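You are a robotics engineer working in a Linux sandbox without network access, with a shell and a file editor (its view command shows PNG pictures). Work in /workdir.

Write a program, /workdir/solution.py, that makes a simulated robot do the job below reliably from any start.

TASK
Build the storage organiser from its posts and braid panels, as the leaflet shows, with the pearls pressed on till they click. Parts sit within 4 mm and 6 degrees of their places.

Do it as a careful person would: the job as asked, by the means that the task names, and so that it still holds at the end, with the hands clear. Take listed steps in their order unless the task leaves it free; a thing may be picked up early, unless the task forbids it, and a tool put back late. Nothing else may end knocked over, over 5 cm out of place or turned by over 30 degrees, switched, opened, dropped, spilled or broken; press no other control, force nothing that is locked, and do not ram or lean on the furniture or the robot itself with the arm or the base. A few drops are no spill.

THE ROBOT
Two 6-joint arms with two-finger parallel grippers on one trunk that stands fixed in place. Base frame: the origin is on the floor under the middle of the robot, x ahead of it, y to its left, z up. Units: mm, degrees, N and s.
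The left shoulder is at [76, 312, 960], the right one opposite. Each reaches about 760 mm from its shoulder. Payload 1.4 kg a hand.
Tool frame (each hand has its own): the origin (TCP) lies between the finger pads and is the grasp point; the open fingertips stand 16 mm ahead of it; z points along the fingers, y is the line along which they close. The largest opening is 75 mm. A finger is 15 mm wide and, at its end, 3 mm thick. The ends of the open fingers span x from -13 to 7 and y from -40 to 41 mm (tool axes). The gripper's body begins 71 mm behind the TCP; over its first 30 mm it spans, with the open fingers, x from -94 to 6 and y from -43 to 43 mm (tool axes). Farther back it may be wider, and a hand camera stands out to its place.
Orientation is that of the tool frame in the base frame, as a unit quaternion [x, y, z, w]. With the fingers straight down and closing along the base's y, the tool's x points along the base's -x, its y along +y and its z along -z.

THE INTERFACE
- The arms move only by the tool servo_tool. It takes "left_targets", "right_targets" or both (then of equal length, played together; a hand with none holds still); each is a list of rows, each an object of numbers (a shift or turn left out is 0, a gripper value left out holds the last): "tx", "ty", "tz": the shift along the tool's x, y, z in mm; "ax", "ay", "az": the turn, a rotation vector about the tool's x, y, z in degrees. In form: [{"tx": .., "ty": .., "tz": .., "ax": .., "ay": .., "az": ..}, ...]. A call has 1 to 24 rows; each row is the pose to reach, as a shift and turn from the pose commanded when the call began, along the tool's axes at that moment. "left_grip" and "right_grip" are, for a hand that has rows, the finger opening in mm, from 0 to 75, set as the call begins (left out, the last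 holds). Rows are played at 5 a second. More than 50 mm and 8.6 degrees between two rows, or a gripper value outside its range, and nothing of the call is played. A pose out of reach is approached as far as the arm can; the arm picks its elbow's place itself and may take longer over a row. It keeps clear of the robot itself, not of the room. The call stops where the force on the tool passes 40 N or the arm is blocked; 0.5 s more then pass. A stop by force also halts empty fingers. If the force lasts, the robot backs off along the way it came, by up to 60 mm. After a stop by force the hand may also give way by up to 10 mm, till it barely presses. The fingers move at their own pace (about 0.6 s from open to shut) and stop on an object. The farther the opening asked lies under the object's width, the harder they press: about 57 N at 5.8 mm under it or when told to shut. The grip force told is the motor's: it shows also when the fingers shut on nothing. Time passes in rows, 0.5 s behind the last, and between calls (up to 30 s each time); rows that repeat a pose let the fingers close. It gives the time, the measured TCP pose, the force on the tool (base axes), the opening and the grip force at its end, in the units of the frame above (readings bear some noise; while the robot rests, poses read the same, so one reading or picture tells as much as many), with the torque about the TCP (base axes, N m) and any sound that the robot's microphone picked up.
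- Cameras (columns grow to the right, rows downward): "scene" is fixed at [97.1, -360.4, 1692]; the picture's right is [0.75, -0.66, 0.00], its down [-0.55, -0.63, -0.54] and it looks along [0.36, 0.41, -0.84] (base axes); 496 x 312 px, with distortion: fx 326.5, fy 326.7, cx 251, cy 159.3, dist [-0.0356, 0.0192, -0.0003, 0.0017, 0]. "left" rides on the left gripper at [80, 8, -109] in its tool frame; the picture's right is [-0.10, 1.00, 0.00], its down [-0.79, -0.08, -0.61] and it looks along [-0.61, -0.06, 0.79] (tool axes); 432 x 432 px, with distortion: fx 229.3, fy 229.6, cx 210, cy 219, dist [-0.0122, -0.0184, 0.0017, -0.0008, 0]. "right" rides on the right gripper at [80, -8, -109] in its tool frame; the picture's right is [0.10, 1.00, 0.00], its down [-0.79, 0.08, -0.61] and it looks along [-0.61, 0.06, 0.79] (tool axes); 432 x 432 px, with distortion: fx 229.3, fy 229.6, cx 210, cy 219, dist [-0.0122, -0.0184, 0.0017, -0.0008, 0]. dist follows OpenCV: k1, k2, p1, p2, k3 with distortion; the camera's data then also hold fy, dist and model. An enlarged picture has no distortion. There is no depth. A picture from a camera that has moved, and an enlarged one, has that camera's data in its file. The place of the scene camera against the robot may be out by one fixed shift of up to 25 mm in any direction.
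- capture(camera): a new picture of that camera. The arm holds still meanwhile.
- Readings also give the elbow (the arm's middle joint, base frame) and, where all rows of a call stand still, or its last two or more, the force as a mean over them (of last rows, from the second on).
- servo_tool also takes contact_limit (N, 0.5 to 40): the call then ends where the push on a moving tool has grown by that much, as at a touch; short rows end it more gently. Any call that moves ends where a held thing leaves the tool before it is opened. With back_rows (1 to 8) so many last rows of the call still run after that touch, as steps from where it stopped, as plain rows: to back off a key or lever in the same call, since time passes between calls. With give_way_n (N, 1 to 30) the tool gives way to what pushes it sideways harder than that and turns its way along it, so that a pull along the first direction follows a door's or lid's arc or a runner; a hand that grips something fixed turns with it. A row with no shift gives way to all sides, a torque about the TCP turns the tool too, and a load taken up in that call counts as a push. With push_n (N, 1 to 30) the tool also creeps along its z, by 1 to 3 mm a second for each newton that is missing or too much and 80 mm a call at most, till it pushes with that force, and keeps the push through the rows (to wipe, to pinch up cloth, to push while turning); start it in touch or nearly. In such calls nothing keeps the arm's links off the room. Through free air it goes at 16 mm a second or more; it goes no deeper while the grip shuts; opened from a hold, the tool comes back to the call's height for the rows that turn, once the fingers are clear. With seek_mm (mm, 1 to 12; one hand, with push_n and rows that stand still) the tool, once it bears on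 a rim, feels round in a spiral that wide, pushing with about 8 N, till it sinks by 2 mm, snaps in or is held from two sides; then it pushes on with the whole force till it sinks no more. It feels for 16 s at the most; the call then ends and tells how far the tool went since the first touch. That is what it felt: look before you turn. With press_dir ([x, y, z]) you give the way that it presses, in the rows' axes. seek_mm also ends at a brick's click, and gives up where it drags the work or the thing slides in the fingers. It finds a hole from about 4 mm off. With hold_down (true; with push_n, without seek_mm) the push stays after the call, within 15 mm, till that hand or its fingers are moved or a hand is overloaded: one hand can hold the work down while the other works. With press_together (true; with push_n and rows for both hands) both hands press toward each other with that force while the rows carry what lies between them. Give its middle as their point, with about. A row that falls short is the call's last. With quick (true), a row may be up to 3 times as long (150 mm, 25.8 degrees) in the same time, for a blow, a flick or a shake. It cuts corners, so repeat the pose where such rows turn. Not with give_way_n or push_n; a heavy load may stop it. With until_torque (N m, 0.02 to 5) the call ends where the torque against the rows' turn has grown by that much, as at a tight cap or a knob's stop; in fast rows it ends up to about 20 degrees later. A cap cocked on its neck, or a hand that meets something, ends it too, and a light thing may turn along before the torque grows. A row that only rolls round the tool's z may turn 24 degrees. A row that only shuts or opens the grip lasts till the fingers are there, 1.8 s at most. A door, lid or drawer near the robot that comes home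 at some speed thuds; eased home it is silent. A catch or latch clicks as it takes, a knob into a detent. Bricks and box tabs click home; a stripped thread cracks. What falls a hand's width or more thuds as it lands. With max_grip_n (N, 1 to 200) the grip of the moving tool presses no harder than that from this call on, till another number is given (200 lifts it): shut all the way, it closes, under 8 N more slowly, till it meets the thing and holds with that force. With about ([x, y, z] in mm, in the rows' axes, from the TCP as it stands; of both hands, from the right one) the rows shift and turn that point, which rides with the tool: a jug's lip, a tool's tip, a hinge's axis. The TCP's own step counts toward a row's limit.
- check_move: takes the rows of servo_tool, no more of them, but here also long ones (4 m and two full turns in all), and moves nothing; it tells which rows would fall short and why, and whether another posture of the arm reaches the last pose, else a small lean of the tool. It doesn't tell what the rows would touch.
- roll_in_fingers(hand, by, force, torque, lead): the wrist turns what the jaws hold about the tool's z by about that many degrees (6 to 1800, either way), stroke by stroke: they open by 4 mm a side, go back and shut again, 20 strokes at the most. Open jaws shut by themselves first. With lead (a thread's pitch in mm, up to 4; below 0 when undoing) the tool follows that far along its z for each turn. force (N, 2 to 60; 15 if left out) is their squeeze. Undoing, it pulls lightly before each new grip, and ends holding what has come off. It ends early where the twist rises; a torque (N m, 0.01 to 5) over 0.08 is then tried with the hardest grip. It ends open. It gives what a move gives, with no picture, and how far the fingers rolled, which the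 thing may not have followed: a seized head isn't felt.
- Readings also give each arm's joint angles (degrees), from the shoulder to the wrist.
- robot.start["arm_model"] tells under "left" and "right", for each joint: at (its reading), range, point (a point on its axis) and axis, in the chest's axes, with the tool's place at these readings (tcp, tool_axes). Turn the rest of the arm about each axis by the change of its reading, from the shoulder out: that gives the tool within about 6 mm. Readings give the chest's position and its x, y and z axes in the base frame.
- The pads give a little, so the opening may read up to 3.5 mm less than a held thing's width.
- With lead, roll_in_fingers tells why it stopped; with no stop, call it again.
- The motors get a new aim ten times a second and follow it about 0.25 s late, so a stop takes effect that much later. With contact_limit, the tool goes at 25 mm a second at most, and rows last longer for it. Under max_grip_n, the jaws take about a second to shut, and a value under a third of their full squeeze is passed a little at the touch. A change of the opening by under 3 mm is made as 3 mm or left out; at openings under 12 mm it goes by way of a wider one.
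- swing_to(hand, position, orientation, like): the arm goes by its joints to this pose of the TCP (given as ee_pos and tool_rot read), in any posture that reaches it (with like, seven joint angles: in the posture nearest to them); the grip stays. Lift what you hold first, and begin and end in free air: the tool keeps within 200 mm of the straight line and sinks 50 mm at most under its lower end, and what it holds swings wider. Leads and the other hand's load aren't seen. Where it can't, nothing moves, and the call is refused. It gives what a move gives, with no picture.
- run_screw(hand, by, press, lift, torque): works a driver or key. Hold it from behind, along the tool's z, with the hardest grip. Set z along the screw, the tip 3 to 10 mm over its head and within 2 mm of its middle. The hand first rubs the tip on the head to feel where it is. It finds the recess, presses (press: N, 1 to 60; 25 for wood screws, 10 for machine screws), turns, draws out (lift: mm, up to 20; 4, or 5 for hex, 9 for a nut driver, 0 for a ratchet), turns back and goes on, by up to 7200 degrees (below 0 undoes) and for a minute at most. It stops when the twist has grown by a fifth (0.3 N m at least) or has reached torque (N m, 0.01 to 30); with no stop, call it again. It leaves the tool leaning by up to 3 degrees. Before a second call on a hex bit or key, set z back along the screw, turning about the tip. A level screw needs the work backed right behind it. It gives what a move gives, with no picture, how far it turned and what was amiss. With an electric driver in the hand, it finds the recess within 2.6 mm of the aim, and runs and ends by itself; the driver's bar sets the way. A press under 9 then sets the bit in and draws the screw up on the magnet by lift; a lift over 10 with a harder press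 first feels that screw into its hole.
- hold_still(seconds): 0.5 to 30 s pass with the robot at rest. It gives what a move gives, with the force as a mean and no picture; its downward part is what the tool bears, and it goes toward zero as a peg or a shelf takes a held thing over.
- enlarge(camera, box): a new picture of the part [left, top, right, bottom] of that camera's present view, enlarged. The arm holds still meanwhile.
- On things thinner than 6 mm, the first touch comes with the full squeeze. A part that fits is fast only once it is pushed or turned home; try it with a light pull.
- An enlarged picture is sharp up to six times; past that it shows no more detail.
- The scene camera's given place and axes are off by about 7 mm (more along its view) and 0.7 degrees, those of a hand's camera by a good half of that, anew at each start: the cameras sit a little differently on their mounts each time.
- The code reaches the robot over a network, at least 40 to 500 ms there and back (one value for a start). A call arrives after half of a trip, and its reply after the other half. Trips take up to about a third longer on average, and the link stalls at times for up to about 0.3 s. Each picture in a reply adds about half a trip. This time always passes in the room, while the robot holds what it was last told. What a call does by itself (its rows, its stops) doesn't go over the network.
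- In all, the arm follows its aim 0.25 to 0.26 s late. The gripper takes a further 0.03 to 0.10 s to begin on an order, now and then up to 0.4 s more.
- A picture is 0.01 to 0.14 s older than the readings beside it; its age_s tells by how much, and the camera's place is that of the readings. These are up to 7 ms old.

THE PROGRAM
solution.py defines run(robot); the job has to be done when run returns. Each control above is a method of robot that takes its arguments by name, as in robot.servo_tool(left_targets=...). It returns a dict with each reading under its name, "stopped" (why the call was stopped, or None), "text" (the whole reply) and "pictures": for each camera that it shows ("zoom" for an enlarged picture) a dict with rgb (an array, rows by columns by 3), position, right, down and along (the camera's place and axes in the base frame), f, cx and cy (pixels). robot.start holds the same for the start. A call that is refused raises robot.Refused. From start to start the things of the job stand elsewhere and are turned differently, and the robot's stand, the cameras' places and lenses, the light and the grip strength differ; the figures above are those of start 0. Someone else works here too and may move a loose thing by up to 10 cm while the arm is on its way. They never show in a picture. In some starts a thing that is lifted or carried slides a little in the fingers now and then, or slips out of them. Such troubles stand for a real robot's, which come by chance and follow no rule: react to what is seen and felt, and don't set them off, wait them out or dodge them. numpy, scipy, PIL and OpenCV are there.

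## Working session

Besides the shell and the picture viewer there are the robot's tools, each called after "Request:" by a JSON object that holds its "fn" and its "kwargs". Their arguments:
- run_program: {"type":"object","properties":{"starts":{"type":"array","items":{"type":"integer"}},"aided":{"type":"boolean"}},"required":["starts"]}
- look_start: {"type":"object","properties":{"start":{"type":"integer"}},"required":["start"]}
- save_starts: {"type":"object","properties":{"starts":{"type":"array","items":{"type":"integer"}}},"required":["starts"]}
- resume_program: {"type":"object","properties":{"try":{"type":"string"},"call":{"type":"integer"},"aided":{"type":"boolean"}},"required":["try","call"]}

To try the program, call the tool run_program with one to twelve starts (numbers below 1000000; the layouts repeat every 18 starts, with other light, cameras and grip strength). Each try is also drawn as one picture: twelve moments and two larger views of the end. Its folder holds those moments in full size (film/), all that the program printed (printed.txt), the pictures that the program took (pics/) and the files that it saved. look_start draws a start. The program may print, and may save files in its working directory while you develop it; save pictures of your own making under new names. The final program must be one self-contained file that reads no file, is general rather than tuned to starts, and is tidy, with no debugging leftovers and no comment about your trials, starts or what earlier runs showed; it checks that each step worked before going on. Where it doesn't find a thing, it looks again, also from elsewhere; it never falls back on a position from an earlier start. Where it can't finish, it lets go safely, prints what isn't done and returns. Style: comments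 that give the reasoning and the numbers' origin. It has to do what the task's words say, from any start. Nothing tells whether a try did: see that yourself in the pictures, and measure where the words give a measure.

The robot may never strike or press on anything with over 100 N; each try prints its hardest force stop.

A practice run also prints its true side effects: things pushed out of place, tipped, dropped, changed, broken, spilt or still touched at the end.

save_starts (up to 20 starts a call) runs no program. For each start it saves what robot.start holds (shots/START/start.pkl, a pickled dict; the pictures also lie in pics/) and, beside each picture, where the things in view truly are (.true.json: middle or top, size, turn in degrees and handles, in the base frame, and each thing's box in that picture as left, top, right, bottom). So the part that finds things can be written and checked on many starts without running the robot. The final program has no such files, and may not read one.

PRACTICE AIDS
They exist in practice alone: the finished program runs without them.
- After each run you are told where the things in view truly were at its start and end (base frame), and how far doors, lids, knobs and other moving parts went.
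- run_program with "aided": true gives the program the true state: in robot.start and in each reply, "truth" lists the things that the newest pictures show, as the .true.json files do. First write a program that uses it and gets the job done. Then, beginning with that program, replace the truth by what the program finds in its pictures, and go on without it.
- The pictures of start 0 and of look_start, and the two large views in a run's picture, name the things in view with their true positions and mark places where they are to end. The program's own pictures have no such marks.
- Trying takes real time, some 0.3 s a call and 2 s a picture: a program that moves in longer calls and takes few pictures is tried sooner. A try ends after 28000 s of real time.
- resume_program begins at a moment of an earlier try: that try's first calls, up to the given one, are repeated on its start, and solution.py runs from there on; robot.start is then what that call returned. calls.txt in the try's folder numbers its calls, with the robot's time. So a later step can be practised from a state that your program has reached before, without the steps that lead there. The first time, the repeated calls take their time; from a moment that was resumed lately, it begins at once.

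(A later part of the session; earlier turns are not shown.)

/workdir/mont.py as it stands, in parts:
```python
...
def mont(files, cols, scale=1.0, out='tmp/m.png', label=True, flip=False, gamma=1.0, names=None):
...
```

```bash
cd /workdir; cat src/d_kin.py src/e_arm.py src/f_plan.py
```

```text
# ---------------------------------------------------------------- the arms' geometry
# side is +1 for the left arm and -1 for the right. The six moving joints' axes, points and
# ranges are those of robot.start["arm_model"], turned to the posture REST.

REST = np.array([0.0, 0, 90, 0, 90, 0])
RANGE = np.array([[-148, 173], [-88, 118], [2, 175], [-88, 88], [2, 178], [-118, 118]], float)
JOINT_POINTS = np.array([(60, 0, 960), (80, 0, 960), (80, 0, 1224), (325, 0, 1284),
                         (399, 0, 1284), (399, 0, 1284)], float)
UPPER_ARM, FOREARM, ELBOW_BEND = 264.0, np.hypot(245, 60), np.arctan2(60, 245)
WRIST_LINK, TOOL_LENGTH, TOOL_OFFSET = 74.0, 166.3, 44.0


def chain(side, joints):
    """The tool's pose, and each joint's axis and point."""
    frame, axes, points = np.eye(4), [], []
    for axis, point, angle in zip((-side * EZ, EY, EY, EY, side * EZ, -side * EX),
                                  JOINT_POINTS + 300 * side * EY, joints - REST):
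        axes.append(frame[:3, :3] @ axis)
        points.append(apply(frame, point))
        rot = turn(axis * angle)
        frame = frame @ pose(point - rot @ point, rot)
    tool = pose((399 + TOOL_LENGTH, 300 * side, 1284 - TOOL_OFFSET), turn((0, 90, 0)))
    return frame @ tool, np.array(axes), np.array(points)


def joints_for(side, tool):
    """The elbow-up posture for a pose; out of reach, the elbow comes out straight."""
    rot = tool[:3, :3]
    wrist = tool[:3, 3] - TOOL_LENGTH * rot[:, 2] - TOOL_OFFSET * rot[:, 0] - (60, 300 * side, 960)
    swing = np.arctan2(wrist[1], wrist[0])
    local = turn((0, 0, -np.degrees(swing))) @ rot
    pitch = np.arctan2(-local[2, 2], local[0, 2])
    sway = np.arcsin(np.clip(local[1, 2], -1, 1))
    across = (turn((0, np.degrees(pitch), 0)) @ turn((0, 0, np.degrees(sway)))).T @ local[:, 0]
    out = np.hypot(*wrist[:2]) - 20 - WRIST_LINK * np.cos(pitch)
    up = wrist[2] + WRIST_LINK * np.sin(pitch)
    cosine = (out ** 2 + up ** 2 - UPPER_ARM ** 2 - FOREARM ** 2) / (2 * UPPER_ARM * FOREARM)
    bend = np.arccos(np.clip(cosine, -1, 1))
    shoulder = np.arctan2(out, up) - np.arctan2(FOREARM * np.sin(bend), UPPER_ARM + FOREARM * np.cos(bend))
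    elbow = bend + ELBOW_BEND
    return np.degrees([-side * swing, shoulder, elbow, pitch + np.pi / 2 - shoulder - elbow,
                       np.pi / 2 + side * sway, -side * np.arctan2(across[1], -across[2])])


def joint_room(joints):
    """Degrees left to the nearest limit; a nearly straight elbow or a locked wrist counts as one."""
    room = np.minimum(joints - RANGE[:, 0], RANGE[:, 1] - joints)
    return min(room.min(), (joints[2] - 26) / 2, room[4] - 8)


def camera_mount(side):
    """Where the hand's camera is meant to sit, in the tool's frame."""
    axes = [[-0.0974 * side, -0.787, -0.6092], [0.9952, -0.077 * side, -0.0597 * side], [0, -0.6122, 0.7907]]
    return pose((80.1, 7.8 * side, -109.6), Rotation.from_matrix(axes).as_matrix())


def hand_shape(opening):
    """The fingers and the gripper's body as the hand's own camera sees them."""
    solids, segments = [box(-94, 8, -62, 62, -130, -64)], []
    for sign in (-1, 1):
        def at(x, y, z):
            return x, sign * (opening / 2 + y), z
        solids.append(Solid([at(x, y, z) for x, z, thick in
                             [(6.5, 15, 2), (-8, 15, 2), (-46, -42, 2), (8, -54, 22), (8, -72, 23), (-60, -72, 23)]
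                             for y in (0, thick)]))
        segments += [(at(-11.7, 0, 10), at(-38.1, 0, -30), -sign), (at(7, 1.9, 11), at(7, 5.6, -10), sign),
                     (at(7, 7.1, -16), at(7.5, 19.9, -48), sign)] + [(at(5.8, 0.2, 14), at(5.8, 1.4, 14), sign)] * 2
    shape = Shape(solids, [], 0)
    shape.outline = Shape([], segments, 2.5)
    return shape


def hand_points(opening):
    """Points on the fingers, the gripper's body, the wrist, and the camera with its rod."""
    finger = [(x, opening / 2 + y, z)
              for z, back, thick in [(16, -8, 2.5), (7, -14, 3), (-3, -20, 4.5), (-14, -27, 7),
                                     (-26, -35, 11), (-38, -43, 16), (-50, -52, 21), (-66, -68, 23)]
              for x in np.linspace(back, 7, 2 - back // 12) for y in (0, thick)]
    body = [(x, y, -71) for x in np.linspace(-94, 6, 7) for y in np.linspace(-43, 43, 6)]
    wrist = [circle(np.array([-TOOL_OFFSET, 0, z]), EZ, 36, 10)[:, :3] for z in (-105, -135, -165, -195)]
    rod = [(x, 0, -120) for x in range(0, 80, 12)]
    camera = [(x, y, z) for x, z in [(72, -115), (80, -109), (88, -103), (94, -111), (100, -119)]
              for y in (-19, -9, 0, 9, 19)]
    return np.vstack([finger, np.array(finger) * (1, -1, 1), body, *wrist, rod, camera])


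class ArmErrors:
    """What lies between an arm's readings and its true pose: six joint offsets, a shift and lean
    of its root, a small pose error of the hand and a sag of the three pitch joints."""

    SIGMA = np.array([1.2, 2.5, 3, 4, 1.5, 3, 12, 8, 6, 0.6, 0.6, 0.2, 1, 1, 1, 0.3, 0.3, 0.3, 0.8, 0.8, 0.8])

    def __init__(self, side, values):
        self.side, self.values = side, values
        root = pose((60, 300 * side, 960))
        self.root, self.hand = root @ pose6(values[6:12]) @ inv(root), pose6(values[12:18])

    def offsets(self, joints):
        links = np.sin(np.radians(np.cumsum(joints[1:4]))) * (UPPER_ARM, FOREARM, 120)
        levers = np.cumsum(links[::-1])[::-1] / 300
        return self.values[:6] + np.r_[0, self.values[18:] * levers, 0, 0]

    def true(self, joints):
        return self.root @ chain(self.side, joints + self.offsets(joints))[0] @ self.hand

    def joints(self, tool):
        """The readings at which the tool truly stands at this pose."""
        joints = joints_for(self.side, inv(self.root) @ tool @ inv(self.hand))
        return joints - self.offsets(joints - self.values[:6])


class Calibration:
    """Learns both arms' errors, and each drilled plate's x, y and yaw, from pictures of the plates."""

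    def __init__(self):
        self.errors = {side: ArmErrors(side, np.zeros(len(ArmErrors.SIGMA))) for side in (1, -1)}
        self.mount = {side: camera_mount(side) for side in (1, -1)}
        self.plates, self.sightings = {}, []

    def place(self, picture):
        """Gives a picture the best known pose of its camera."""
        picture.mount = self.mount[picture.side]
        picture.joints = joints_for(picture.side, picture.read @ inv(camera_mount(picture.side)))
        picture.hand.pose = self.errors[picture.side].true(picture.joints)
        return picture

    def add(self, picture, plate, information):
        """Notes where a picture shows a plate; information is the fit's, in the plate's axes."""
        self.plates.setdefault(plate.shape, np.array([*plate.pose[:2, 3], yaw_of(plate.pose)]))
        spread = np.linalg.inv(information + 1e-4 * np.eye(6)) + np.diag([0.5] * 3 + [0.1] * 3) ** 2
        self.sightings.append((picture.side, picture.joints, inv(picture.camera) @ plate.pose, plate.shape,
                               np.linalg.cholesky(np.linalg.inv(spread)).T))

    def plate(self, shape):
        x, y, yaw = self.plates[shape]
        return flat(x, y, BASE_Z, yaw)

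    def solve(self, passes=1):
        shapes, count = list(self.plates), len(ArmErrors.SIGMA)
        sigma = np.r_[ArmErrors.SIGMA, ArmErrors.SIGMA, np.full(3 * len(shapes), 1e4)]
        values = np.concatenate([self.errors[1].values, self.errors[-1].values, *self.plates.values()])
        for _ in range(passes):
            matrix, gradient = np.diag(sigma ** -2), values / sigma ** 2
            for side, joints, seen, shape, weight in self.sightings:
                used = np.r_[np.arange(count) + (count if side < 0 else 0),
                             2 * count + 3 * shapes.index(shape) + np.arange(3)]
                read = chain(side, joints)[0][:3, 3]

                def miss(part):
                    tool = ArmErrors(side, part[:count]).true(joints)
                    plate = flat(*part[count:-1], BASE_Z, part[-1])
                    # The readings are right to some millimetres, which pins the frame itself.
                    return np.r_[weight @ six_of(inv(tool @ self.mount[side] @ seen) @ plate),
                                 (tool[:3, 3] - read) / 20]

                now = miss(values[used])
                slope = np.array([miss(values[used] + 0.02 * d) - now for d in np.eye(len(used))]).T / 0.02
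                trust = 1 / max(1.0, np.linalg.norm(now) / 5)
                matrix[np.ix_(used, used)] += trust * slope.T @ slope
                gradient[used] += trust * slope.T @ now
            values = values - np.linalg.solve(matrix, gradient)
        self.errors = {1: ArmErrors(1, values[:count]), -1: ArmErrors(-1, values[count:2 * count])}
        self.plates = dict(zip(shapes, values[2 * count:].reshape(-1, 3)))

    def find_mount(self, pictures):
        """The fingers alone stay put in the median of a camera's pictures, and show where it sits."""
        median = copy.copy(pictures[0])
        median.rgb, median.maps = np.median([p.rgb for p in pictures], 0), {}
        median.hand, median.mount = Body(Shape([], [], 0), np.eye(4)), camera_mount(median.side)
        fingers, axes = Body(pictures[0].hand.shape.outline, np.eye(4)), median.mount[:3, :3].T
        search([median], fingers, [pose(axes[2] * depth) for depth in (-6, 0, 6)], grid(9, 1, *axes[:2]), 1)
        fit = Fit([median]).tie(fingers, [3, 3, 3, 0.25, 0.25, 0.25], np.eye(4), axes=median.mount).solve()
        self.mount[median.side] = inv(fingers.pose) @ median.mount
        return fit.support[fingers][0]


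# ---------------------------------------------------------------- moving
# The joints stick and slip, in jumps of up to half a degree, so small corrections do not work.
# A pose is reached well only by a run-up that turns every joint the same way each time.

RUN_UP = np.array([0.7, -1.5, -1.2, 2.5, 2.5, 2.5])      # degrees; raises the hand by about 20 mm
RUN_UP_LAG = np.array([-0.07, 0.25, 0.13, -0.68, -0.36, -0.5])    # command minus reading after it
FRICTION = np.array([0.08, 0.3, 0.2, 0.55, 0.42, 0.5])   # degrees that a turning joint trails by
STIFFNESS = np.array([430.0, 430, 300, 10, 10, 10])      # N m per radian, from pressing on the table


class Trouble(Exception):
    """A step did not work; the job looks round again and goes on from what it finds."""


class Arm:
    """One arm with its hand and camera. Poses that come in and go out are true poses."""

    def __init__(self, robot, calibration, side):
        self.robot, self.calibration, self.side = robot, calibration, side
        self.name = "left" if side > 0 else "right"
        self.lens = [robot.start["pictures"][self.name][key] for key in ("f", "cx", "cy")]
        self.lag = RUN_UP_LAG.copy()
        self.held = self.grasp = None        # the part in the fingers, and its pose in the tool's frame
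        self.note(robot.start)
        self.command, self.in_step = self.joints, False
        self.home = self.pose

    def note(self, reply):
        self.reply = reply
        rot = Rotation.from_quat(reply[self.name + "_tool_rot"]).as_matrix()
        self.joints = joints_for(self.side, pose(reply[self.name + "_ee_pos"], rot))
        self.width = reply[self.name + "_width"]
        self.force = np.array(reply[self.name + "_ft_force"])

    @property
    def pose(self):
        return self.pose_at(self.joints)

    def pose_at(self, joints):
        return self.calibration.errors[self.side].true(joints)

    def joints_at(self, tool):
        return self.calibration.errors[self.side].joints(tool)

    def room(self, tool):
        return joint_room(self.joints_at(tool))

    def play(self, commands, grip=None, **options):
        """Plays joint commands, cut into rows as short as the servo asks for."""
        path, last = [], self.command
        for command in commands:
            change = six_of(inv(chain(self.side, last)[0]) @ chain(self.side, command)[0])
            count = int(max(np.linalg.norm(change[:3]) / 42, np.linalg.norm(change[3:]) / 7.5)) + 1
            path += list(np.linspace(last, command, count + 1)[1:])
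            last = command
        if grip is not None:
            options[self.name + "_grip"] = float(grip)
        for first in range(0, len(path), 24):
            back = inv(chain(self.side, self.command)[0])
            rows = [dict(zip(("tx", "ty", "tz", "ax", "ay", "az"), six_of(back @ chain(self.side, c)[0]).tolist()))
                    for c in path[first:first + 24]]
            self.note(self.robot.servo_tool(**{self.name + "_targets": rows}, **options))
            self.command = path[first + len(rows) - 1]
            if self.reply["stopped"]:
                self.command, self.in_step = self.joints, False
                raise Trouble("the %s arm was stopped: %s" % (self.name, self.reply["stopped"]))

    def swing(self, joints):
        """A move in free air. Unlike rows it is absolute, so the command is known again after it."""
        read = chain(self.side, joints)[0]
        self.note(self.robot.swing_to(hand=self.name, position=read[:3, 3].tolist(),
                                      orientation=Rotation.from_matrix(read[:3, :3]).as_quat().tolist()))
        self.command, self.in_step = joints, not self.reply["stopped"]

    def follow(self, path, rest=0, **options):
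        """Goes through joint readings; each command leads by the joint's friction."""
        steps = np.diff([self.joints, *path], axis=0)
        commands = [joints + FRICTION * np.clip(step / 0.1, -1, 1) for joints, step in zip(path, steps)]
        self.play(commands + commands[-1:] * rest, **options)

    def straight(self, start, end, step):
        change = turn_of(end[:3, :3] @ start[:3, :3].T)
        count = int(max(np.linalg.norm(end[:3, 3] - start[:3, 3]) / step, np.linalg.norm(change) / 5)) + 1
        return [self.joints_at(pose(start[:3, 3] + t * (end[:3, 3] - start[:3, 3]), turn(t * change) @ start[:3, :3]))
                for t in np.linspace(0, 1, count + 1)[1:]]

    def line(self, tool, step=15.0, **options):
        self.follow(self.straight(self.pose, tool, step), **options)

    def fingers(self, opening, **options):
        self.play([self.command] * 5, grip=opening, **options)

    def slopes(self, point):
        """How a point of the room that rides with the tool moves, in mm per degree of each joint."""
        tool, axes, points = chain(self.side, self.joints)
        back = self.pose @ inv(tool)
        return np.radians(np.cross(axes @ back[:3, :3].T, point - apply(back, points))).T

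    def bias(self, point, force):
        """What to add to the joints' commands for the tool to push with force (N) at a point."""
        return np.degrees(np.degrees(self.slopes(point)).T @ force / 1000 / STIFFNESS)

    def dip(self, point, depth):
        """The turn of the shoulder that lowers a point. While it alone turns, nothing else slips."""
        return np.eye(6)[1] * depth / -self.slopes(point)[2, 1]

    def misses(self, contact, points):
        """How far points of the tool would land from their places at contact after a dip."""
        now, goal = apply(self.pose, points), apply(contact, points)
        landing = self.joints + self.dip(now[0], now[0, 2] - goal[0, 2])
        return apply(self.pose_at(landing), points) - goal

    def poise(self, contact, points, gap, within):
        """Stops gap over contact, such that a dip takes the points there within so many mm."""
        for tried in range(7):
            goal = self.joints_at(contact) - self.dip(apply(contact, points[0]), gap)
            self.play([goal + self.lag + RUN_UP * share for share in (1, 1, 1, 0.67, 0.33, 0, 0)])
            self.lag = 0.5 * self.lag + 0.5 * np.clip(self.command - self.joints, -3 * FRICTION, 3 * FRICTION)
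            miss = np.abs(self.misses(contact, points)[:, :2]).max()
            if miss < within * (1 + 0.15 * tried):
                break
        return miss

    def look(self, point=None, size=None):
        """A picture; with point and size (mm), an enlarged one of that spot."""
        if point is None:
            raw = self.robot.capture(camera=self.name)["pictures"][self.name]
        else:
            focal, *centre = self.lens
            x, y, z = apply(inv(self.pose @ self.calibration.mount[self.side]), point)
            half = int(np.clip(focal * size / 2 / z * (1 + (x * x + y * y) / z ** 2 / 2), 36, 215))
            u, v = np.clip(centre + focal * np.array([x, y]) / z, half, 431 - half)
            frame = [int(u) - half, int(v) - half, int(u) + half, int(v) + half]
            raw = self.robot.enlarge(camera=self.name, box=frame)["pictures"]["zoom"]
        picture = Picture(raw)
        picture.side, picture.hand = self.side, Body(hand_shape(self.width), np.eye(4))
        return self.calibration.place(picture)


# ---------------------------------------------------------------- planning


class Obstacles:
    """The bounding boxes of some bodies, over the table."""

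    def __init__(self, bodies):
        self.frames = np.array([inv(b.pose @ pose(b.shape.centre)) for b in bodies])
        self.halves = np.array([b.shape.half for b in bodies])

    def distances(self, points):
        local = points @ self.frames[:, :3, :3].transpose(0, 2, 1) + self.frames[:, None, :3, 3]
        out = np.abs(local) - self.halves[:, None]
        return (np.linalg.norm(np.maximum(out, 0), axis=2) + np.minimum(out.max(2), 0)).min(0)

    def clearance(self, points):
        return min(self.distances(points).min(), points[:, 2].min() - TABLE_Z)


def backed(tool, distance):
    return tool @ pose((0, 0, -distance))


def raised(arm, tool, height):
    """The pose that much higher, drawn toward the shoulder where the arm would not reach it."""
    inward = unit(np.array([60, 300 * arm.side, tool[2, 3]]) - tool[:3, 3])
    for pull in np.linspace(0, 1.5 * height, 16):
        higher = shifted(tool, height * EZ + pull * inward)
        if arm.room(higher) > 0:
            break
    return higher


def route(arm, goal, obstacles, points):
    """Up, across by the joints and down again, as low as leaves room; returns the three legs."""
    start, best = arm.pose, (-np.inf, None)

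    def clearance(path):
        return min([obstacles.clearance(apply(arm.pose_at(joints), points)) for joints in path], default=99)

    ends = [[arm.straight(tool, raised(arm, tool, h), 20) if h else [] for h in (0, 30, 60, 100, 150)]
            for tool in (start, goal)]
    # A leg is blamed only for coming closer to things than its end has to be.
    needed = [min(clearance([arm.joints_at(tool)]) - 2, 15) for tool in (start, goal)]
    spare = [[clearance(leg) - need for leg in legs] for legs, need in zip(ends, needed)]
    for i, j in sorted(itertools.product(range(5), repeat=2), key=sum):
        up, down = [arm.joints] + ends[0][i], [arm.joints_at(goal)] + ends[1][j]
        shift = np.linalg.norm(arm.pose_at(up[-1])[:3, 3] - arm.pose_at(down[-1])[:3, 3])
        count = int(max(shift / 30, np.abs(down[-1] - up[-1]).max() / 5)) + 3
        across = [up[-1] + (down[-1] - up[-1]) * (1 - np.cos(t)) / 2 for t in np.linspace(0, np.pi, count)]
        margin = min(spare[0][i], spare[1][j])
        if margin > best[0]:
            margin = min(margin, clearance(across) - min(25, 4 + shift / 8))
        if margin > best[0]:
            best = (margin, (up[1:], across[1:], down[-2::-1]))
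        if margin >= 0:
            break
    return best[1]


def is_upright(part):
    return lean_of(part.pose) < 30


def grasps(part):
    """Ways to take a part: its grasp pose, the width between the fingers there, and a cost.

    The tool leans only about its closing line, which stays level. A loose part turns to suit the
    fingers, so they may come in askew; the third value is the pose that it then takes.
    """
    frame, upright = part.pose, is_upright(part)
    along = np.degrees(np.arctan2(frame[1, 2], frame[0, 2]))
    tilts = range(-10, 56, 5) if upright else range(-35, 46, 5)
    skews = (0,)
    if part.shape in (PANEL, DIVIDER):
        top = 2 * part.shape.half[2]
        holds = [((0, y, top - depth), yaw_of(frame) + k, 6, abs(y) / 4 + 14 - depth)
                 for k in (90, -90) for y in (0, -12, 12) for depth in (14, 8)]
        skews = (0, 6, -6, 12, -12, 18, -18)
    elif part.shape is PEARL and upright:
        holds = [((0, 0, 16), yaw, 24, 0) for yaw in range(0, 360, 15)]
    elif part.shape is PEARL:
        holds = [((0, 0, 15), along + k, 24, 0) for k in (0, 180)] + [((0, 0, 15), along + k, 30, 12) for k in (90, -90)]
        skews = (0, 15, -15)
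    elif upright:
        holds = [((0, 0, z), yaw_of(frame) + k, 22, (z - 46) / 2) for k in (0, 90, 180, 270) for z in (46, 55)]
        skews = (0, 12, -12, 24, -24)
    else:
        holds = [((0, 0, z), along + k, 22, 0) for k in (0, 180) for z in (45, 30)]
        skews = (0, 12, -12, 24, -24, 34, -34)
    for (point, yaw, width, cost), skew, tilt in itertools.product(holds, skews, tilts):
        centre = apply(frame, point)
        if not upright:
            centre[2] += 4 if tilt >= 0 else 3          # the fingertips end 16 mm ahead
        tool, square_on = (pose(centre, tool_axes(yaw + s, tilt)) for s in (skew, 0))
        yield Grasp(tool, inv(square_on) @ frame, width, skew, cost + 1.5 * abs(skew) + abs(tilt - 18) / 3)


class Grasp:
    def __init__(self, tool, held, width, skew, cost):
        self.tool, self.held, self.width, self.skew, self.cost = tool, held, width, skew, cost
        self.opening = self.goal = None


def reach_cost(arm, tools):
    room = min(arm.room(tool) for tool in tools)
    return np.inf if room < 1 else 2 * max(0, 9 - room)


def plan(arm, part, goals, obstacles):
    """The cheapest grasp that takes part to one of the goals.

    goals(grasp) yields, for each way of putting it down: the part's pose, the tool's poses that
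    must be within reach, and a cost.
    """
    takes = []
    for grasp in grasps(part):
        grasp.cost += reach_cost(arm, [grasp.tool])
        if grasp.cost < np.inf:
            takes.append(grasp)
    best, best_cost = None, np.inf
    for grasp in sorted(takes, key=lambda g: g.cost):
        if grasp.cost >= best_cost:
            break
        gaps = {}
        for spare in (22, 14):
            points = hand_points(grasp.width + spare + abs(grasp.skew) / 2)
            gap = min(obstacles.clearance(apply(backed(grasp.tool, d), points)) for d in (0, 20, 45))
            gaps[min(gap, 7) + spare / 8] = gap, grasp.width + spare + abs(grasp.skew) / 2
        gap, grasp.opening = gaps[max(gaps)]
        cost = grasp.cost + 4 * max(0, 8 - gap)
        if gap < -4 or cost >= best_cost or arm.room(backed(grasp.tool, 45)) < 0:
            continue
        points = hand_points(grasp.width + 12)
        for goal, tools, extra in goals(grasp):
            total = cost + extra
            if total < best_cost:
                total += reach_cost(arm, tools)
            if total < best_cost:
                gap = min(obstacles.clearance(apply(tool, points)) for tool in tools)
                total += 4 * max(0, 8 - gap) if gap > -4 else np.inf
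            if total < best_cost:
                best, best_cost, grasp.goal = grasp, total, goal
    if best:
        best.cost = best_cost
    return best
```

```bash
cd /workdir; cat src/g_find.py src/h_job.py exp/common.py exp/j1.py exp/j2.py
```

```text
# ---------------------------------------------------------------- finding things


def rectified(picture, xs, ys, z, camera=None):
    """The picture's colours on a level grid, and which of them it really shows."""
    points = np.stack(np.broadcast_arrays(xs[:, None], ys[None], z), -1).astype(float)
    local = apply(inv(picture.camera if camera is None else camera), points)
    uv = picture.pixels(local)
    seen = picture.inside(uv) & (local[..., 2] > 30)
    seen[seen] = ~picture.hidden(apply(picture.camera, local[seen]), [], 4)
    return picture.sample(uv), seen


def spot_plate(picture, shape, pitches):
    """The likeliest pose of a light plate on the dark board; the camera's pitch may be off."""
    step, rim = 3.0, 14
    xs, ys = np.arange(150, 850, step), np.arange(-450, 650, step)
    reach = np.ceil(np.hypot(*shape.half[:2]) / step + 5) * step
    x, y = np.meshgrid(*[np.arange(-reach, reach + 1, step)] * 2, indexing="ij")
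    best = (-np.inf, None)
    for pitch in pitches:
        camera = picture.camera @ pose(rot=turn((pitch, 0, 0)))
        rgb, seen = rectified(picture, xs, ys, BASE_Z, camera)
        light = np.log(rgb[..., 0] + 15)
        light = (np.clip(light - np.median(light[seen]), -0.6, 0.6) * seen).astype(np.float32)
        for yaw in range(-45, 46, 3):
            c, s = np.cos(np.radians(yaw)), np.sin(np.radians(yaw))
            out = np.maximum(abs(c * x + s * y) - shape.half[0], abs(c * y - s * x) - shape.half[1])
            band = np.abs(out) < rim
            template = -np.sign(out) * band
            match = cv2.matchTemplate(light, (template - band * template[band].mean()).astype(np.float32), cv2.TM_CCORR)
            i, j = np.unravel_index(match.argmax(), match.shape)
            if match[i, j] > best[0]:
                best = (match[i, j], picture.camera @ inv(camera) @ flat(xs[i] + reach, ys[j] + reach, BASE_Z, yaw))
    return best[1]


def sight_plate(calibration, picture, shape, guess, reach):
    """Fits a plate's holes near guess; if they are there, the calibration learns from it."""
    plate = Body(shape, guess)
    turns = [guess @ pose(rot=turn((0, lean, yaw))) for yaw in (-3, 0, 3) for lean in (-3, 0, 3)]
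    search([picture], plate, turns if reach > 10 else [guess], grid(reach, 2), 2)
    fit = Fit([picture]).tie(plate, [15, 15, 15, 4, 4, 4]).solve((5, 3, 2, 1.5, 1))
    share, count = fit.support[plate]
    if share < 0.7 or count < 70:
        return False
    calibration.add(picture, plate, fit.information)
    return True


def aimed(arm, eye, target, swivel=0.0, lean=0.0):
    """A pose within reach whose camera, near eye, has target in the clear part of its picture."""
    for _ in range(40):
        sight = np.asarray(target, float) - eye
        tilt = np.degrees(np.arctan2(np.hypot(*sight[:2]), -sight[2])) - 20
        rot = tool_axes(np.degrees(np.arctan2(sight[1], sight[0])) + swivel, tilt, lean)
        tool = pose(eye - rot @ camera_mount(arm.side)[:3, 3], rot)
        if arm.room(tool) > 8 and eye[0] > 150:
            break
        eye = eye + 0.1 * (np.array([230, 300 * arm.side, 1060]) - eye)
    return tool


def locate(pictures, part, reach, others=(), turns=(0,)):
    """Fits a part that rests on the table, near where it was; returns how well it matches."""
    start = part.pose
    middle = apply(start, part.shape.centre)
    frames = [pose(middle) @ flat(0, 0, 0, yaw) @ pose(-middle) @ start for yaw in turns]
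    step = max(1.0, reach / 10)
    search(pictures, part, frames, grid(reach, step), step, others)
    level = inv(part.pose) @ pose(apply(part.pose, part.shape.centre))
    height = pose((0, 0, start[2, 3] - part.pose[2, 3])) @ part.pose
    lean = 3 if part.shape in (PANEL, DIVIDER) else 0.4
    fit = Fit(pictures, others).tie(part, [9, 9, 1.5, lean, lean, 20], height, axes=level).solve()
    return fit.support[part]


# ---------------------------------------------------------------- the job


class Place:
    """Where a part belongs, in the base's frame; it fits there at every multiple of period."""

    def __init__(self, kind, x, y, z, yaw, period):
        self.kind, self.frame, self.period, self.part = kind, flat(x, y, z, yaw), period, None


def leaflet():
    """The leaflet's steps in their order. Within a step the order is free."""
    half = PITCH / 2
    return [[Place("light post" if y else "dark post", x, y, 0, 0, 90) for x in (half, -half) for y in (-PITCH, 0, PITCH)],
            [Place("red panel", x, y, 0, 0, 180) for x in (half, -half) for y in (half, -half)],
            [Place("green panel", 0, y, 0, 90, 180) for y in (PITCH, -PITCH)],
            [Place("divider", 0, 0, 0, 90, 180)],
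            [Place("pearl", x, y, POST_HEIGHT, 0, 15) for x in (half, -half) for y in (-PITCH, PITCH)]]


# Survey views of the left arm: the camera's place and what it looks at, both from the base's
# middle, and a swivel and lean that exercise the wrist. The right arm's are their mirror image.
VIEWS = [((-250, 230, 310), (0, 0), 0, 0), ((-90, 300, 290), (0, 60), 0, 8), ((-260, -10, 260), (0, 60), 10, -8),
         ((-130, 110, 330), (0, 60), -25, 0), ((-270, 140, 215), (0, 40), 0, 10), ((-330, 260, 330), (-110, 250), 0, 0),
         ((-250, 430, 300), (-60, 240), 0, 0), ((-240, 100, 300), (-40, 290), 0, 0),
         ((-130, 280, 310), (60, 290), 0, 0), ((-110, 450, 280), (70, 270), 0, 0)]


class Job:
    def __init__(self, robot):
        self.robot, self.calibration = robot, Calibration()
        self.left, self.right = (Arm(robot, self.calibration, side) for side in (1, -1))
        self.steps = leaflet()
        self.places = [place for step in self.steps for place in step]
        self.base = self.board = None
        self.fixtures, self.loose = [], []

    # ---- what is where

    def built(self):
        return [place.part for place in self.places if place.part]

    def bodies(self, *without):
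        return [b for b in [self.base, *self.fixtures, *self.loose, *self.built()] if b not in without]

    def move_base(self, frame):
        """The base lies flat on the board and takes along what is built on it."""
        frame = flat(*frame[:2, 3], BASE_Z, yaw_of(frame))
        for part in self.built():
            part.pose = frame @ inv(self.base.pose) @ part.pose
        self.base.pose = frame

    def view_from(self, arm, tool):
        try:
            arm.swing(arm.joints_at(tool))
        except self.robot.Refused:
            return None
        arm.note(self.robot.hold_still(seconds=0.7))
        return arm.look()

    def calibrate(self):
        """Finds the base and looks at it from many sides, which shows each arm's errors."""
        calibration, pictures = self.calibration, []
        for arm in (self.left, self.right):
            own, mirror = [], np.array([1, arm.side, 1])
            for x, y, tilt in [(362, 100, 20), (330, 0, 10), (400, 200, 25), (420, 50, 30)]:
                picture = self.view_from(arm, pose((x, y * arm.side, 985), tool_axes(0, tilt)))
                if picture:
                    own.append(picture)
                    if sight_plate(calibration, picture, BASE, spot_plate(picture, BASE, (-6, -3, 0, 3, 6)), 18):
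                        break
            else:
                raise Trouble("the base is not to be found")
            for index, (eye, target, swivel, lean) in enumerate(VIEWS):
                if index < 4:
                    calibration.solve()
                middle = calibration.plate(BASE)[:3, 3]
                picture = self.view_from(arm, aimed(arm, middle + mirror * eye, middle + mirror * (*target, 0),
                                                    swivel * arm.side, lean * arm.side))
                if picture:
                    own.append(picture)
                    sight_plate(calibration, picture, BASE, calibration.plate(BASE), 18)
            arm.swing(arm.joints_at(arm.home))
            calibration.find_mount(own)
            pictures += own
        calibration.solve(2)
        pictures = [calibration.place(picture) for picture in pictures]
        # The spare block is a second landmark, right among the loose parts.
        for picture in pictures:
            if BLOCK in calibration.plates:
                break
            if picture.side > 0:
                sight_plate(calibration, picture, BLOCK, spot_plate(picture, BLOCK, (0,)), 12)
        if BLOCK in calibration.plates:
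            calibration.sightings.pop()
            for picture in pictures:
                sight_plate(calibration, picture, BLOCK, calibration.plate(BLOCK), 6)
            calibration.solve(2)
            self.fixtures.append(Body(BLOCK, calibration.plate(BLOCK)))
        self.base = Body(BASE, calibration.plate(BASE))
        return [calibration.place(picture) for picture in pictures]

    # ---- carrying

    def go(self, arm, tool, opening=None, without=()):
        """Travels to a pose, with the hand and what it holds clear of everything known."""
        points = hand_points(max(arm.width, opening or 0))
        if arm.held:
            points = np.r_[points, apply(arm.grasp, arm.held.shape.skin())]
        up, across, down = route(arm, tool, Obstacles(self.bodies(*without)), points)
        if up:
            arm.follow(up)
        if not arm.in_step:
            arm.swing(arm.joints)
        arm.follow(across, rest=1 if down else 3, grip=opening)
        if down:
            arm.follow(down, rest=2)

    def park(self, arm):
        if np.linalg.norm(arm.pose[:3, 3] - arm.home[:3, 3]) > 30:
            self.go(arm, arm.home)

    def refind(self, arm, part, reach):
        """Looks closely at a part that is about to be taken; someone may have moved it."""
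        middle, before = apply(part.pose, part.shape.centre), part.pose
        picture = arm.look(middle, 2 * np.linalg.norm(part.shape.half) + 2 * reach + 10)
        share, count = locate([picture], part, reach, self.bodies(part), (-8, 0, 8) if reach > 5 else (0,))
        self.trace("refind", picture, [part], share, count, six_of(inv(before) @ part.pose))
        if share < 0.5 or count < 20:
            part.pose = before
            raise Trouble("the %s is not where it was" % part.kind)

    def take(self, arm, part, grasp):
        self.park(self.right if arm is self.left else self.left)
        middle = part.shape.centre
        offset = grasp.tool[:3, 3] - apply(part.pose, middle)
        self.go(arm, backed(grasp.tool, 50), grasp.opening)
        before = part.pose
        self.refind(arm, part, 10)
        swivel = 0 if part.shape is PEARL and is_upright(part) else turn_of(part.pose[:3, :3] @ before[:3, :3].T)[2]
        tool = flat(*apply(part.pose, middle), swivel) @ pose(offset, grasp.tool[:3, :3])
        arm.line(tool, 10, rest=2)
        reached = arm.pose
        arm.fingers(0, max_grip_n=8 if grasp.skew else 200)
        self.loose.remove(part)
        arm.held, arm.grasp = part, pose((inv(reached) @ tool)[:3, 3] * (1, 0, 1)) @ grasp.held
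        arm.line(raised(arm, reached, 25), 8)
        if grasp.skew:
            arm.fingers(0, max_grip_n=200)
        self.trace("took", None, [], part.kind, arm.width, six_of(inv(tool) @ reached))
        if abs(arm.width - grasp.width + 1) > 3.5:
            raise Trouble("the fingers did not get the %s" % part.kind)

    def release(self, arm, spare=16):
        """Takes the strain off the wrist, so that the hand stays put, and lets go."""
        relaxed = np.r_[arm.command[:3], arm.joints[3:]]
        arm.play([relaxed] * 2)
        part, arm.held = arm.held, None
        part.pose = arm.pose @ arm.grasp
        arm.fingers(min(75, arm.width + spare))
        return part

    def inspect(self, arm, point, size, near=()):
        """Measures the held part against the base and the parts near, all in the same pictures.

        Returns the base's pose as this posture sees it; the parts near are moved to match.
        """
        whole, close = arm.look(), arm.look(point, size)
        close.hand, part = whole.hand, arm.held
        base = Body(BASE, self.base.pose)
        others = [b for b in self.built() if b not in near]
        fit = Fit([whole, close], others).tie(base, [3, 3, 1, 0.2, 0.2, 1.5])
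        for post in near:
            place = next(p for p in self.places if p.part is post)
            fit.tie(post, [0.4, 0.4, 0.2, 1, 1, 3], place.frame @ flat(0, 0, 0, 90 * round(yaw_of(inv(base.pose) @ post.pose) / 90)), to=base)
        if part:
            part.pose = whole.hand.pose @ arm.grasp
            fit.tie(part, [2, 0.7, 2, 0.7, 3, 0.7], to=whole.hand, axes=pose(inv(arm.grasp)[:3, 3], arm.grasp[:3, :3].T))
        fit.solve((4, 2.5, 1.5, 0.9, 0.6))
        if part:
            arm.grasp = inv(whole.hand.pose) @ part.pose
        self.trace("inspect", close, fit.shown, [np.round(v, 2).tolist() for v in fit.support.values()], six_of(inv(self.base.pose) @ base.pose))
        seen = [post.pose for post in near]
        self.move_base(base.pose)
        for post, frame in zip(near, seen):
            post.pose = frame
        return base.pose

    # ---- posts

    def post_entry(self, arm, hole):
        """A post leans toward the arm, so that one corner of its tenon drops into the hole first.

        Returns that corner's signs, and the post's pose by the corner's shift and the lean.
        """
        toward = apply(inv(hole), (60, 300 * arm.side, 0))
        signs = np.array([np.sign(toward[0]) or 1, np.sign(toward[1]) or 1, 0])

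        def leaned(inside, depth, lean):
            return (hole @ pose(signs * (TENON - inside) - depth * EZ, turn(lean * np.cross(EZ, signs)))
                    @ pose(TENON_LENGTH * EZ - signs * TENON))
        return signs, leaned

    def post_goals(self, arm, places):
        def goals(grasp):
            for place, yaw in itertools.product(places, range(0, 360, 90)):
                hole = self.base.pose @ place.frame @ flat(0, 0, 0, yaw)
                poses = [hole, self.post_entry(arm, hole)[1](2, 0, 9), shifted(hole, 35 * EZ)]
                yield (place, yaw), [p @ inv(grasp.held) for p in poses], 0
        return goals

    def insert_post(self, arm, place, yaw):
        frame = place.frame @ flat(0, 0, 0, yaw)
        signs, leaned = self.post_entry(arm, self.base.pose @ frame)
        corner = signs * TENON - TENON_LENGTH * EZ
        self.go(arm, leaned(2, -16, 9) @ inv(arm.grasp))
        for attempt in range(5):
            for gap in (7, 4):
                if attempt == 0 or gap == 4:
                    arm.poise(leaned(2, 0, 9) @ inv(arm.grasp), apply(arm.grasp, [corner]), gap, 2.5)
                    hole = self.inspect(arm, apply(self.base.pose @ frame, (0, 0, 8)), 60) @ frame
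                    leaned = self.post_entry(arm, hole)[1]
            contact, tip = leaned(2, 0, 9) @ inv(arm.grasp), apply(arm.grasp, [corner])
            if np.abs(arm.misses(contact, tip)[0, :2]).max() > 1:
                arm.poise(contact, tip, 3, 1)

            def depth():
                return -apply(inv(hole) @ arm.pose, tip[0])[2]

            def commands(poses, extra):
                return [arm.joints_at(p @ inv(arm.grasp)) + extra for p in poses]

            # The corner goes in; a push of 1 N draws it to the hole's corner, and the post is set upright.
            miss = arm.misses(contact, tip)
            push = arm.bias(hole[:3, 3], hole[:3, :3] @ signs)
            down = arm.command + arm.dip(hole[:3, 3], 2.5 - depth())
            aside = np.r_[down[:3], arm.joints[3:] + push[3:]]
            arm.play([down] * 3 + [aside] * 3 + [aside + arm.dip(hole[:3, 3], 2)] * 3)
            d1 = depth()
            arm.play(commands([leaned(0, 4 + 3 * t, 9 * (1 - t)) for t in (0.2, 0.4, 0.6, 0.8, 1, 1)], push))
            d2 = depth()
            if depth() > 3.2:
                arm.play(commands([leaned(0, d, 0) for d in (9, 12, 15, 15.5, 15.5)], arm.bias(hole[:3, 3], -4 * EZ) * (0, 0, 0, 1, 1, 1)))
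            self.trace("post", None, [], miss, d1, d2, depth(), arm.force)
            if depth() > 10:
                return
            arm.line(leaned(0, -12, 0) @ inv(arm.grasp), 6)
        raise Trouble("the post does not go into its hole")

    def fitted(self, arm, place, yaw):
        """Lets go of a part that is home and draws the hand away."""
        part = self.release(arm)
        part.pose = self.base.pose @ place.frame @ flat(0, 0, 0, yaw)
        place.part = part
        arm.line(backed(arm.pose, 45), 12)


import pickle, os, time
np.set_printoptions(precision=1,suppress=True,linewidth=200)
LOG=open('log.txt','w'); COUNT=[0,0]
def P(*a): print(*[round(float(x),2) if isinstance(x,(float,np.floating)) else x for x in a],file=LOG,flush=True)
def dbg(pic,bodies,name,others=()):
    scale=1.25
    im=cv2.resize((255*(pic.rgb[...,::-1]/255.)**.7).astype(np.uint8),None,fx=scale,fy=scale,interpolation=cv2.INTER_CUBIC)
    cols=[(0,255,0),(0,0,255),(255,0,255),(255,255,0),(255,0,0)]
    for i,b in enumerate(bodies):
        for u,v in pic.project(apply(b.pose,pic.visible_edges(b,list(bodies)+list(others))[:,:3])):
            cv2.circle(im,(int(round((u+.5)*scale-.5)),int(round((v+.5)*scale-.5))),1,cols[i%5],-1)
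    cv2.imwrite(name+'.jpg',im[::-1,::-1])
def _trace(self,what,pic,bodies,*a):
    P('  ',COUNT[0],what,*a)
    if pic is not None: dbg(pic,bodies,'d%04d'%COUNT[0])
Job.trace=_trace
class Counted:
    def __init__(s,r): s.r=r; s.start=r.start; s.Refused=r.Refused
    def __getattr__(s,n):
        f=getattr(s.r,n)
        def g(**k):
            COUNT[0]+=1; return f(**k)
        return g
def save(job):
    G={id(v):k for k,v in globals().items() if isinstance(v,(Shape,type)) and getattr(v,'__module__','')==Job.__module__}
    class Pk(pickle.Pickler):
        def persistent_id(s,o): return 'robot' if o is job.robot else G.get(id(o))
    with open('state%d.pkl'%COUNT[0],'wb') as f: Pk(f).dump(job)
    P('== saved',COUNT[0],round(time.process_time()),round(time.time()-T0))
def restore(robot,path):
    class Up(pickle.Unpickler):
        def persistent_load(s,k): return robot if k=='robot' else globals()[k]
    COUNT[0]=int(path.split('state')[1][:-4])
    return Up(open('/workdir/runs/'+path,'rb')).load()
T0=time.time()
def known(job,L):
    b=job.base.pose; off=b[:3,3]-np.round(b[:3,3]/50)*50; off[2]=0
    job.board=Body(Shape([box(-160,160,-440,440,-9,0)],[],0),b@flat(-45,0,-16,0)); job.fixtures.append(job.board)
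    for k,x,y in [('red panel',80,-210),('green panel',15,-210),('red panel',-50,-210),('red panel',15,-335),('green panel',-50,-335),('red panel',-115,-335),('divider',80,-335)]:
        job.loose.append(Body(SHAPES[k],b@flat(x,y,-16,0),k)); job.fixtures.append(Body(STAND,b@flat(x,y,-16,0)))
    for k,x,y,z,yaw,lean in L:
        s=SHAPES[k]; job.loose.append(Body(s,flat(*(np.array([x,y,z])+off),yaw)@pose(rot=turn((0,lean,0)))@pose(-s.centre),k))
S0=[('light post',550,411,792,36,0),('light post',649,318,783,-102,0),('dark post',426,285,788,-13,0),('dark post',504,392,788,-25,0),('light post',331,265,792,146,0),('light post',611,387,792,40,0),
    ('pearl',655,250,755,0,0),('pearl',334,325,761,-38,87),('pearl',441,429,761,0,87),('pearl',501,348,761,0,87)]
def run(robot):
    job=Job(Counted(robot)); pics=job.calibrate(); known(job,S0); A=job.left
    cal=job.calibration
    P(job.base.pose[:3,3],[f.pose[:3,3] for f in job.fixtures[:1]],len(cal.sightings),np.std([six_of(inv(cal.errors[s].true(j)@cal.mount[s]@seen)@cal.plate(n)) for s,j,seen,n,w in cal.sightings],0)*10)
    save(job)
    for part,place in ((job.loose[11],job.places[5]),(job.loose[9],job.places[4])):
        g=plan(A,part,job.post_goals(A,[place]),Obstacles(job.bodies(part))); P(part.kind,g.cost,g.skew,g.opening,six_of(g.held))
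        job.take(A,part,g); job.insert_post(A,*g.goal)
        if place is job.places[4]: save(job)
        job.fitted(A,*g.goal); save(job)
def run(robot):
    job=restore(Counted(robot),'014_start0/state110.pkl'); A=job.right
    place=job.steps[1][2]; part=job.loose[2]; posts=[job.places[4].part,job.places[5].part]
    def goals(g):
        for k in (0,180):
            G=job.base.pose@place.frame@flat(0,0,0,k); T=G@inv(g.held); yield k,[T,shifted(T,(0,0,40)),shifted(T,(0,0,75))],0
    g=plan(A,part,goals,Obstacles(job.bodies(part))); P(g.cost,g.skew,g.opening,g.goal,six_of(g.held))
    job.take(A,part,g)
    def slot():
        a,b=[apply(p.pose,(0,0,66)) for p in posts]
        m=[]
        for p,d in zip(posts,(b-a,a-b)):
            ax=[s*p.pose[:3,i] for i in (0,1) for s in (1,-1)]; m.append(apply(p.pose,(0,0,66))+8.5*max(ax,key=lambda v:v@d))
        d=m[1]-m[0]
        return flat(*(m[0]+m[1])/2,np.degrees(np.arctan2(d[1],d[0]))-90)
    flip=flat(0,0,0,g.goal)
    job.go(A,shifted(slot(),(0,0,20))@flip@inv(A.grasp)); save(job)
    ends=np.array([(0,-40,0),(0,40,0.)])
    def rel(): return apply(inv(slot())@A.pose@A.grasp@flip,ends).ravel()
    for k,(ox,oy,psi) in enumerate([(0,0,0),(0,0,0),(1,0,0),(-1,0,0),(2,0,0),(-2,0,0),(0,2,0),(0,-2,0),(1.5,0,5),(-1.5,0,5),(0,0,5)]):
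        def contact(): return slot()@pose((ox,oy,43*np.sin(np.radians(abs(psi)))),turn((psi,0,0)))@flip@inv(A.grasp)
        pts=lambda: apply(A.grasp@flip,ends)
        for gap in (6,3)[k>0:]:
            A.poise(contact(),pts(),gap,1.5); job.inspect(A,slot()[:3,3],130,posts)
        if np.abs(A.misses(contact(),pts())[:,:2]).max()>.5: A.poise(contact(),pts(),3,.5)
        P('case',ox,oy,psi,'miss',A.misses(contact(),pts()).ravel(),'rel',rel(),'grasp',six_of(A.grasp))
        S=slot(); h=min(rel()[[2,5]])
        A.play([A.command+A.dip(S[:3,3],h+4)]*3); P('  dip',rel(),A.force)
        A.follow([A.joints_at(shifted(S,(0,0,-z))@flip@inv(A.grasp)) for z in (4,6,8,8)]); P('  in ',rel(),A.force)
        job.inspect(A,slot()[:3,3],130,posts); P('  saw',rel())
        if k<10: A.line(shifted(S,(0,0,15))@flip@inv(A.grasp),6)
    A.line(shifted(S,(0,0,-66))@flip@inv(A.grasp),8,rest=2); P('  home',rel(),A.force)
    job.inspect(A,slot()[:3,3],130,posts); P('  saw',rel())
    job.fitted(A,place,g.goal); save(job)
```

```bash
cd /workdir; cat runs/015_start0/log.txt | cut -c1-220 | head -40; ls runs/015_start0 | head -60; cat mont.py lib.py
```

```text
2.33 0 28.0 0 [  20.3    0.    43.5  113.4 -113.4  -25.1]
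   115 refind 0.88 101 [ -1.4 -14.4   5.3  -1.8   0.7   0.7]
   118 took red panel 5.5 [ 0.4 -0.1  0.9  0.2  0.   0.1]
== saved 121 2 223
   130 inspect [[0.88, 36.0], [0.38, 101.0], [0.81, 136.0], [0.78, 196.0]] [-2.7 -1.7 -1.3 -0.7  0.3 -1.3]
   135 inspect [[1.0, 39.0], [0.46, 120.0], [0.76, 157.0], [0.73, 185.0]] [ 1.3 -0.  -0.1 -1.   0.4  0.8]
case 0 0 0 miss [ 0.3 -0.4  0.  -0.1 -0.4  0.1] rel [  0.5 -40.2   1.1   0.1  39.8   1.3] grasp [  21.9   -0.4   50.4  110.2 -109.3  -30.8]
  dip [  1.8 -35.4  -0.8   0.8  44.6   0.2] [-4.8 -4.   6. ]
  in  [  2.8 -29.1  -2.9   1.6  50.9   0.5] [2.9 0.8 6.7]
   141 inspect [[0.97, 35.0], [0.36, 91.0], [0.67, 166.0], [0.8, 189.0]] [-0.5  1.2  0.2 -0.4  0.6 -0.8]
  saw [  2.2 -25.   -3.7  -0.1  54.5   4.9]
   150 inspect [[0.98, 45.0], [0.47, 126.0], [0.92, 171.0], [0.71, 174.0]] [ 1.5 -3.1  2.1 -0.5  0.7  0.7]
case 0 0 0 miss [-0.7 -5.7  0.  -0.4 -5.7 -1.6] rel [ -0.5 -45.6   0.7  -0.2  34.4  -0.9] grasp [  16.7   -0.4   47.8  112.3 -111.3  -28. ]
  dip [ -0.4 -41.1  -0.7  -0.6  38.9  -1.1] [-6.1 -4.9  0.7]
  in  [ -0.5 -34.7  -3.6  -1.2  45.3  -1.5] [-5.9 -4.   3.3]
   161 inspect [[0.98, 51.0], [0.54, 155.0], [0.75, 133.0], [0.78, 164.0]] [-1.7  2.1  1.2 -0.4  0.5  0. ]
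  saw [  1.  -32.5  -2.2   1.   47.1   5.3]
   165 inspect [[0.9, 46.0], [0.43, 134.0], [0.87, 135.0], [0.77, 166.0]] [ 1.5 -1.5  2.1 -0.3  0.5  0.1]
case 1 0 0 miss [ 0.6 -6.6 -0.   1.1 -6.6 -2.6] rel [  1.1 -47.1  -3.    1.6  32.9  -5.9] grasp [  11.9   -0.9   43.8  116.4 -113.5  -23. ]
  dip [  2.7 -45.5  -2.2   3.1  34.5  -4.6] [-5.8 -4.  -1.3]
  in  [ -0.9 -42.9  -8.8  -0.9  37.1  -9.8] [-0.1 -0.7 -0.7]
   176 inspect [[0.98, 62.0], [0.47, 139.0], [0.93, 141.0], [0.69, 143.0]] [ 0.4  1.2  3.1 -0.1  0.3 -0.1]
  saw [ -0.5 -42.6  -9.9   0.8  37.4 -12. ]
   182 inspect [[0.88, 49.0], [0.51, 156.0], [0.87, 159.0], [0.75, 160.0]] [-1.2  0.4  1.5 -0.5  0.5  0.3]
case -1 0 0 miss [-0.4  0.2  0.1 -0.4  0.2  0.3] rel [ -0.1 -38.6   7.1  -0.   41.4   8. ] grasp [  11.8   -0.8   44.6  116.1 -113.5  -23.1]
  dip [  0.5 -29.2   1.5  -0.2  50.7   5.4] [-0.4 -2.  16.1]
  in  [  2.3 -23.    0.8   1.2  56.8   6.6] [ 2.5  1.8 12.4]
   192 inspect [[0.82, 32.0], [0.39, 97.0], [0.69, 209.0], [0.74, 174.0]] [-1.3  1.5 -1.8 -0.3  0.3 -1.1]
  saw [  2.1 -25.9   4.8  -0.1  53.7  11.6]
   198 inspect [[1.0, 56.0], [0.46, 142.0], [0.44, 46.0], [0.79, 176.0]] [ 3.1 -2.3  1.7 -0.2  0.3  0.9]
case 2 0 0 miss [-0.1 -0.3  0.1 -0.5 -0.3 -0.5] rel [  2.8 -39.5   4.7   2.3  40.5   4.6] grasp [  11.7   -0.3   45.   115.4 -114.   -23.1]
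  dip [  1.9 -40.4  -4.7   1.4  39.6  -5.3] [-4.6 -3.3 -0.9]
  in  [ -1.7 -41.5 -10.3  -2.2  38.5 -10.9] [ 5.4  4.9 -0.4]
   204 inspect [[1.0, 67.0], [0.43, 127.0], [0.62, 90.0], [0.76, 147.0]] [-0.9  1.   4.2 -0.1  0.4  0. ]
  saw [ -0.3 -45.9 -14.7   0.   33.7 -22.6]
   208 inspect [[0.94, 47.0], [0.44, 129.0], [0.68, 160.0], [0.79, 167.0]] [-0.1 -1.8  3.9 -0.3  0.9 -0.4]
case -2 0 0 miss [-0.2  0.1  0.  -0.4  0.1  0.2] rel [ -2.1 -39.9   0.3  -2.3  40.1   0.6] grasp [  11.6   -0.9   47.5  115.5 -112.8  -24.4]
  dip [  0.7 -37.5  -0.8   0.3  42.5  -0.1] [-4.  -2.7 -0.8]
  in  [ -1.2 -39.7  -7.5  -1.4  40.3  -7.5] [-2.9 -2.8 -0.7]
   215 inspect [[0.91, 61.0], [0.45, 130.0], [0.67, 72.0], [0.77, 172.0]] [ 0.2  0.7  3.2 -0.1  0.6  0.4]
calls.txt
d0115.jpg
d0130.jpg
d0135.jpg
d0141.jpg
d0150.jpg
d0161.jpg
d0165.jpg
d0176.jpg
d0182.jpg
d0192.jpg
d0198.jpg
d0204.jpg
d0208.jpg
d0215.jpg
d0219.jpg
d0226.jpg
d0230.jpg
d0237.jpg
d0241.jpg
d0249.jpg
d0253.jpg
d0258.jpg
d0262.jpg
d0269.jpg
d0272.jpg
film
film.png
log.txt
pics
printed.txt
solution.py
state121.pkl
state275.pkl
import sys, cv2, numpy as np
def mont(files, cols, scale=1.0, out='tmp/m.png', label=True, flip=False, gamma=1.0, names=None):
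    ims=[cv2.imread(f) if isinstance(f,str) else f for f in files]
    if flip: ims=[i[::-1,::-1] for i in ims]
    if gamma!=1: ims=[(255*(i/255.)**gamma).astype(np.uint8) for i in ims]
    ims=[cv2.resize(i,None,fx=scale,fy=scale,interpolation=cv2.INTER_CUBIC if scale>1 else cv2.INTER_AREA) for i in ims]
    h=max(i.shape[0] for i in ims); w=max(i.shape[1] for i in ims)
    rows=(len(ims)+cols-1)//cols
    M=np.zeros((rows*h,cols*w,3),np.uint8)
    for k,i in enumerate(ims):
        r,c=divmod(k,cols); M[r*h:r*h+i.shape[0],c*w:c*w+i.shape[1]]=i
        if label:
            t=names[k] if names else files[k].split('/')[-1][:-4] if isinstance(files[k],str) else str(k)
            cv2.putText(M,t,(c*w+3,r*h+14),cv2.FONT_HERSHEY_SIMPLEX,0.45,(0,255,255),1)
    cv2.imwrite(out,M)
if __name__=='__main__':
    mont(sys.argv[3:],int(sys.argv[1]),float(sys.argv[2]),flip=True,gamma=0.75)
import glob as _g, pickle, json
for _f in sorted(_g.glob('/workdir/src/[a-y]_*.py')): exec(compile(open(_f).read(),_f,'exec'))
from mont import mont
np.set_printoptions(precision=2,suppress=True,linewidth=200)
def load(path,side,cal,opening=75):
    d=json.load(open(path[:-4]+'.json')); d['rgb']=cv2.imread(path)[...,::-1].copy(); return mk(d,side,cal,opening)
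def mk(d,side,cal,opening=75):
    p=Picture(d); p.side=side; p.hand=Body(hand_shape(opening),np.eye(4)); return cal.place(p)
def draw(pic,bodies,scale=1.5,gamma=0.75,others=(),pts=None):
    im=cv2.resize((255*(pic.rgb[...,::-1]/255.)**gamma).astype(np.uint8),None,fx=scale,fy=scale,interpolation=cv2.INTER_CUBIC)
    cols=[(0,255,0),(0,0,255),(255,0,255),(255,255,0),(255,0,0)]
    sets=[pic.project(apply(b.pose,pic.visible_edges(b,list(bodies)+list(others))[:,:3])) for b in bodies]+([pic.project(np.array(pts))] if pts is not None else [])
    for i,uv in enumerate(sets):
        for u,v in uv:
            if abs(u)<5000 and abs(v)<5000: cv2.circle(im,(int(round((u+.5)*scale-.5)),int(round((v+.5)*scale-.5))),1,cols[i%5],-1)
    return im[::-1,::-1].copy()
```

```bash
cd /workdir; python3 -c "
from mont import mont
mont(['runs/015_start0/d%04d.jpg'%k for k in (115,130,135,141,182,192)],3,0.85)"; ls runs/015_start0/pics | head -8; python3 -c "
import cv2;print(cv2.imread('/workdir/tmp/m.png').shape)"
```

```text
141_zoom.json
141_zoom.png
157_right.json
157_right.png
158_zoom.json
158_zoom.png
163_right.json
163_right.png
(918, 1377, 3)
```

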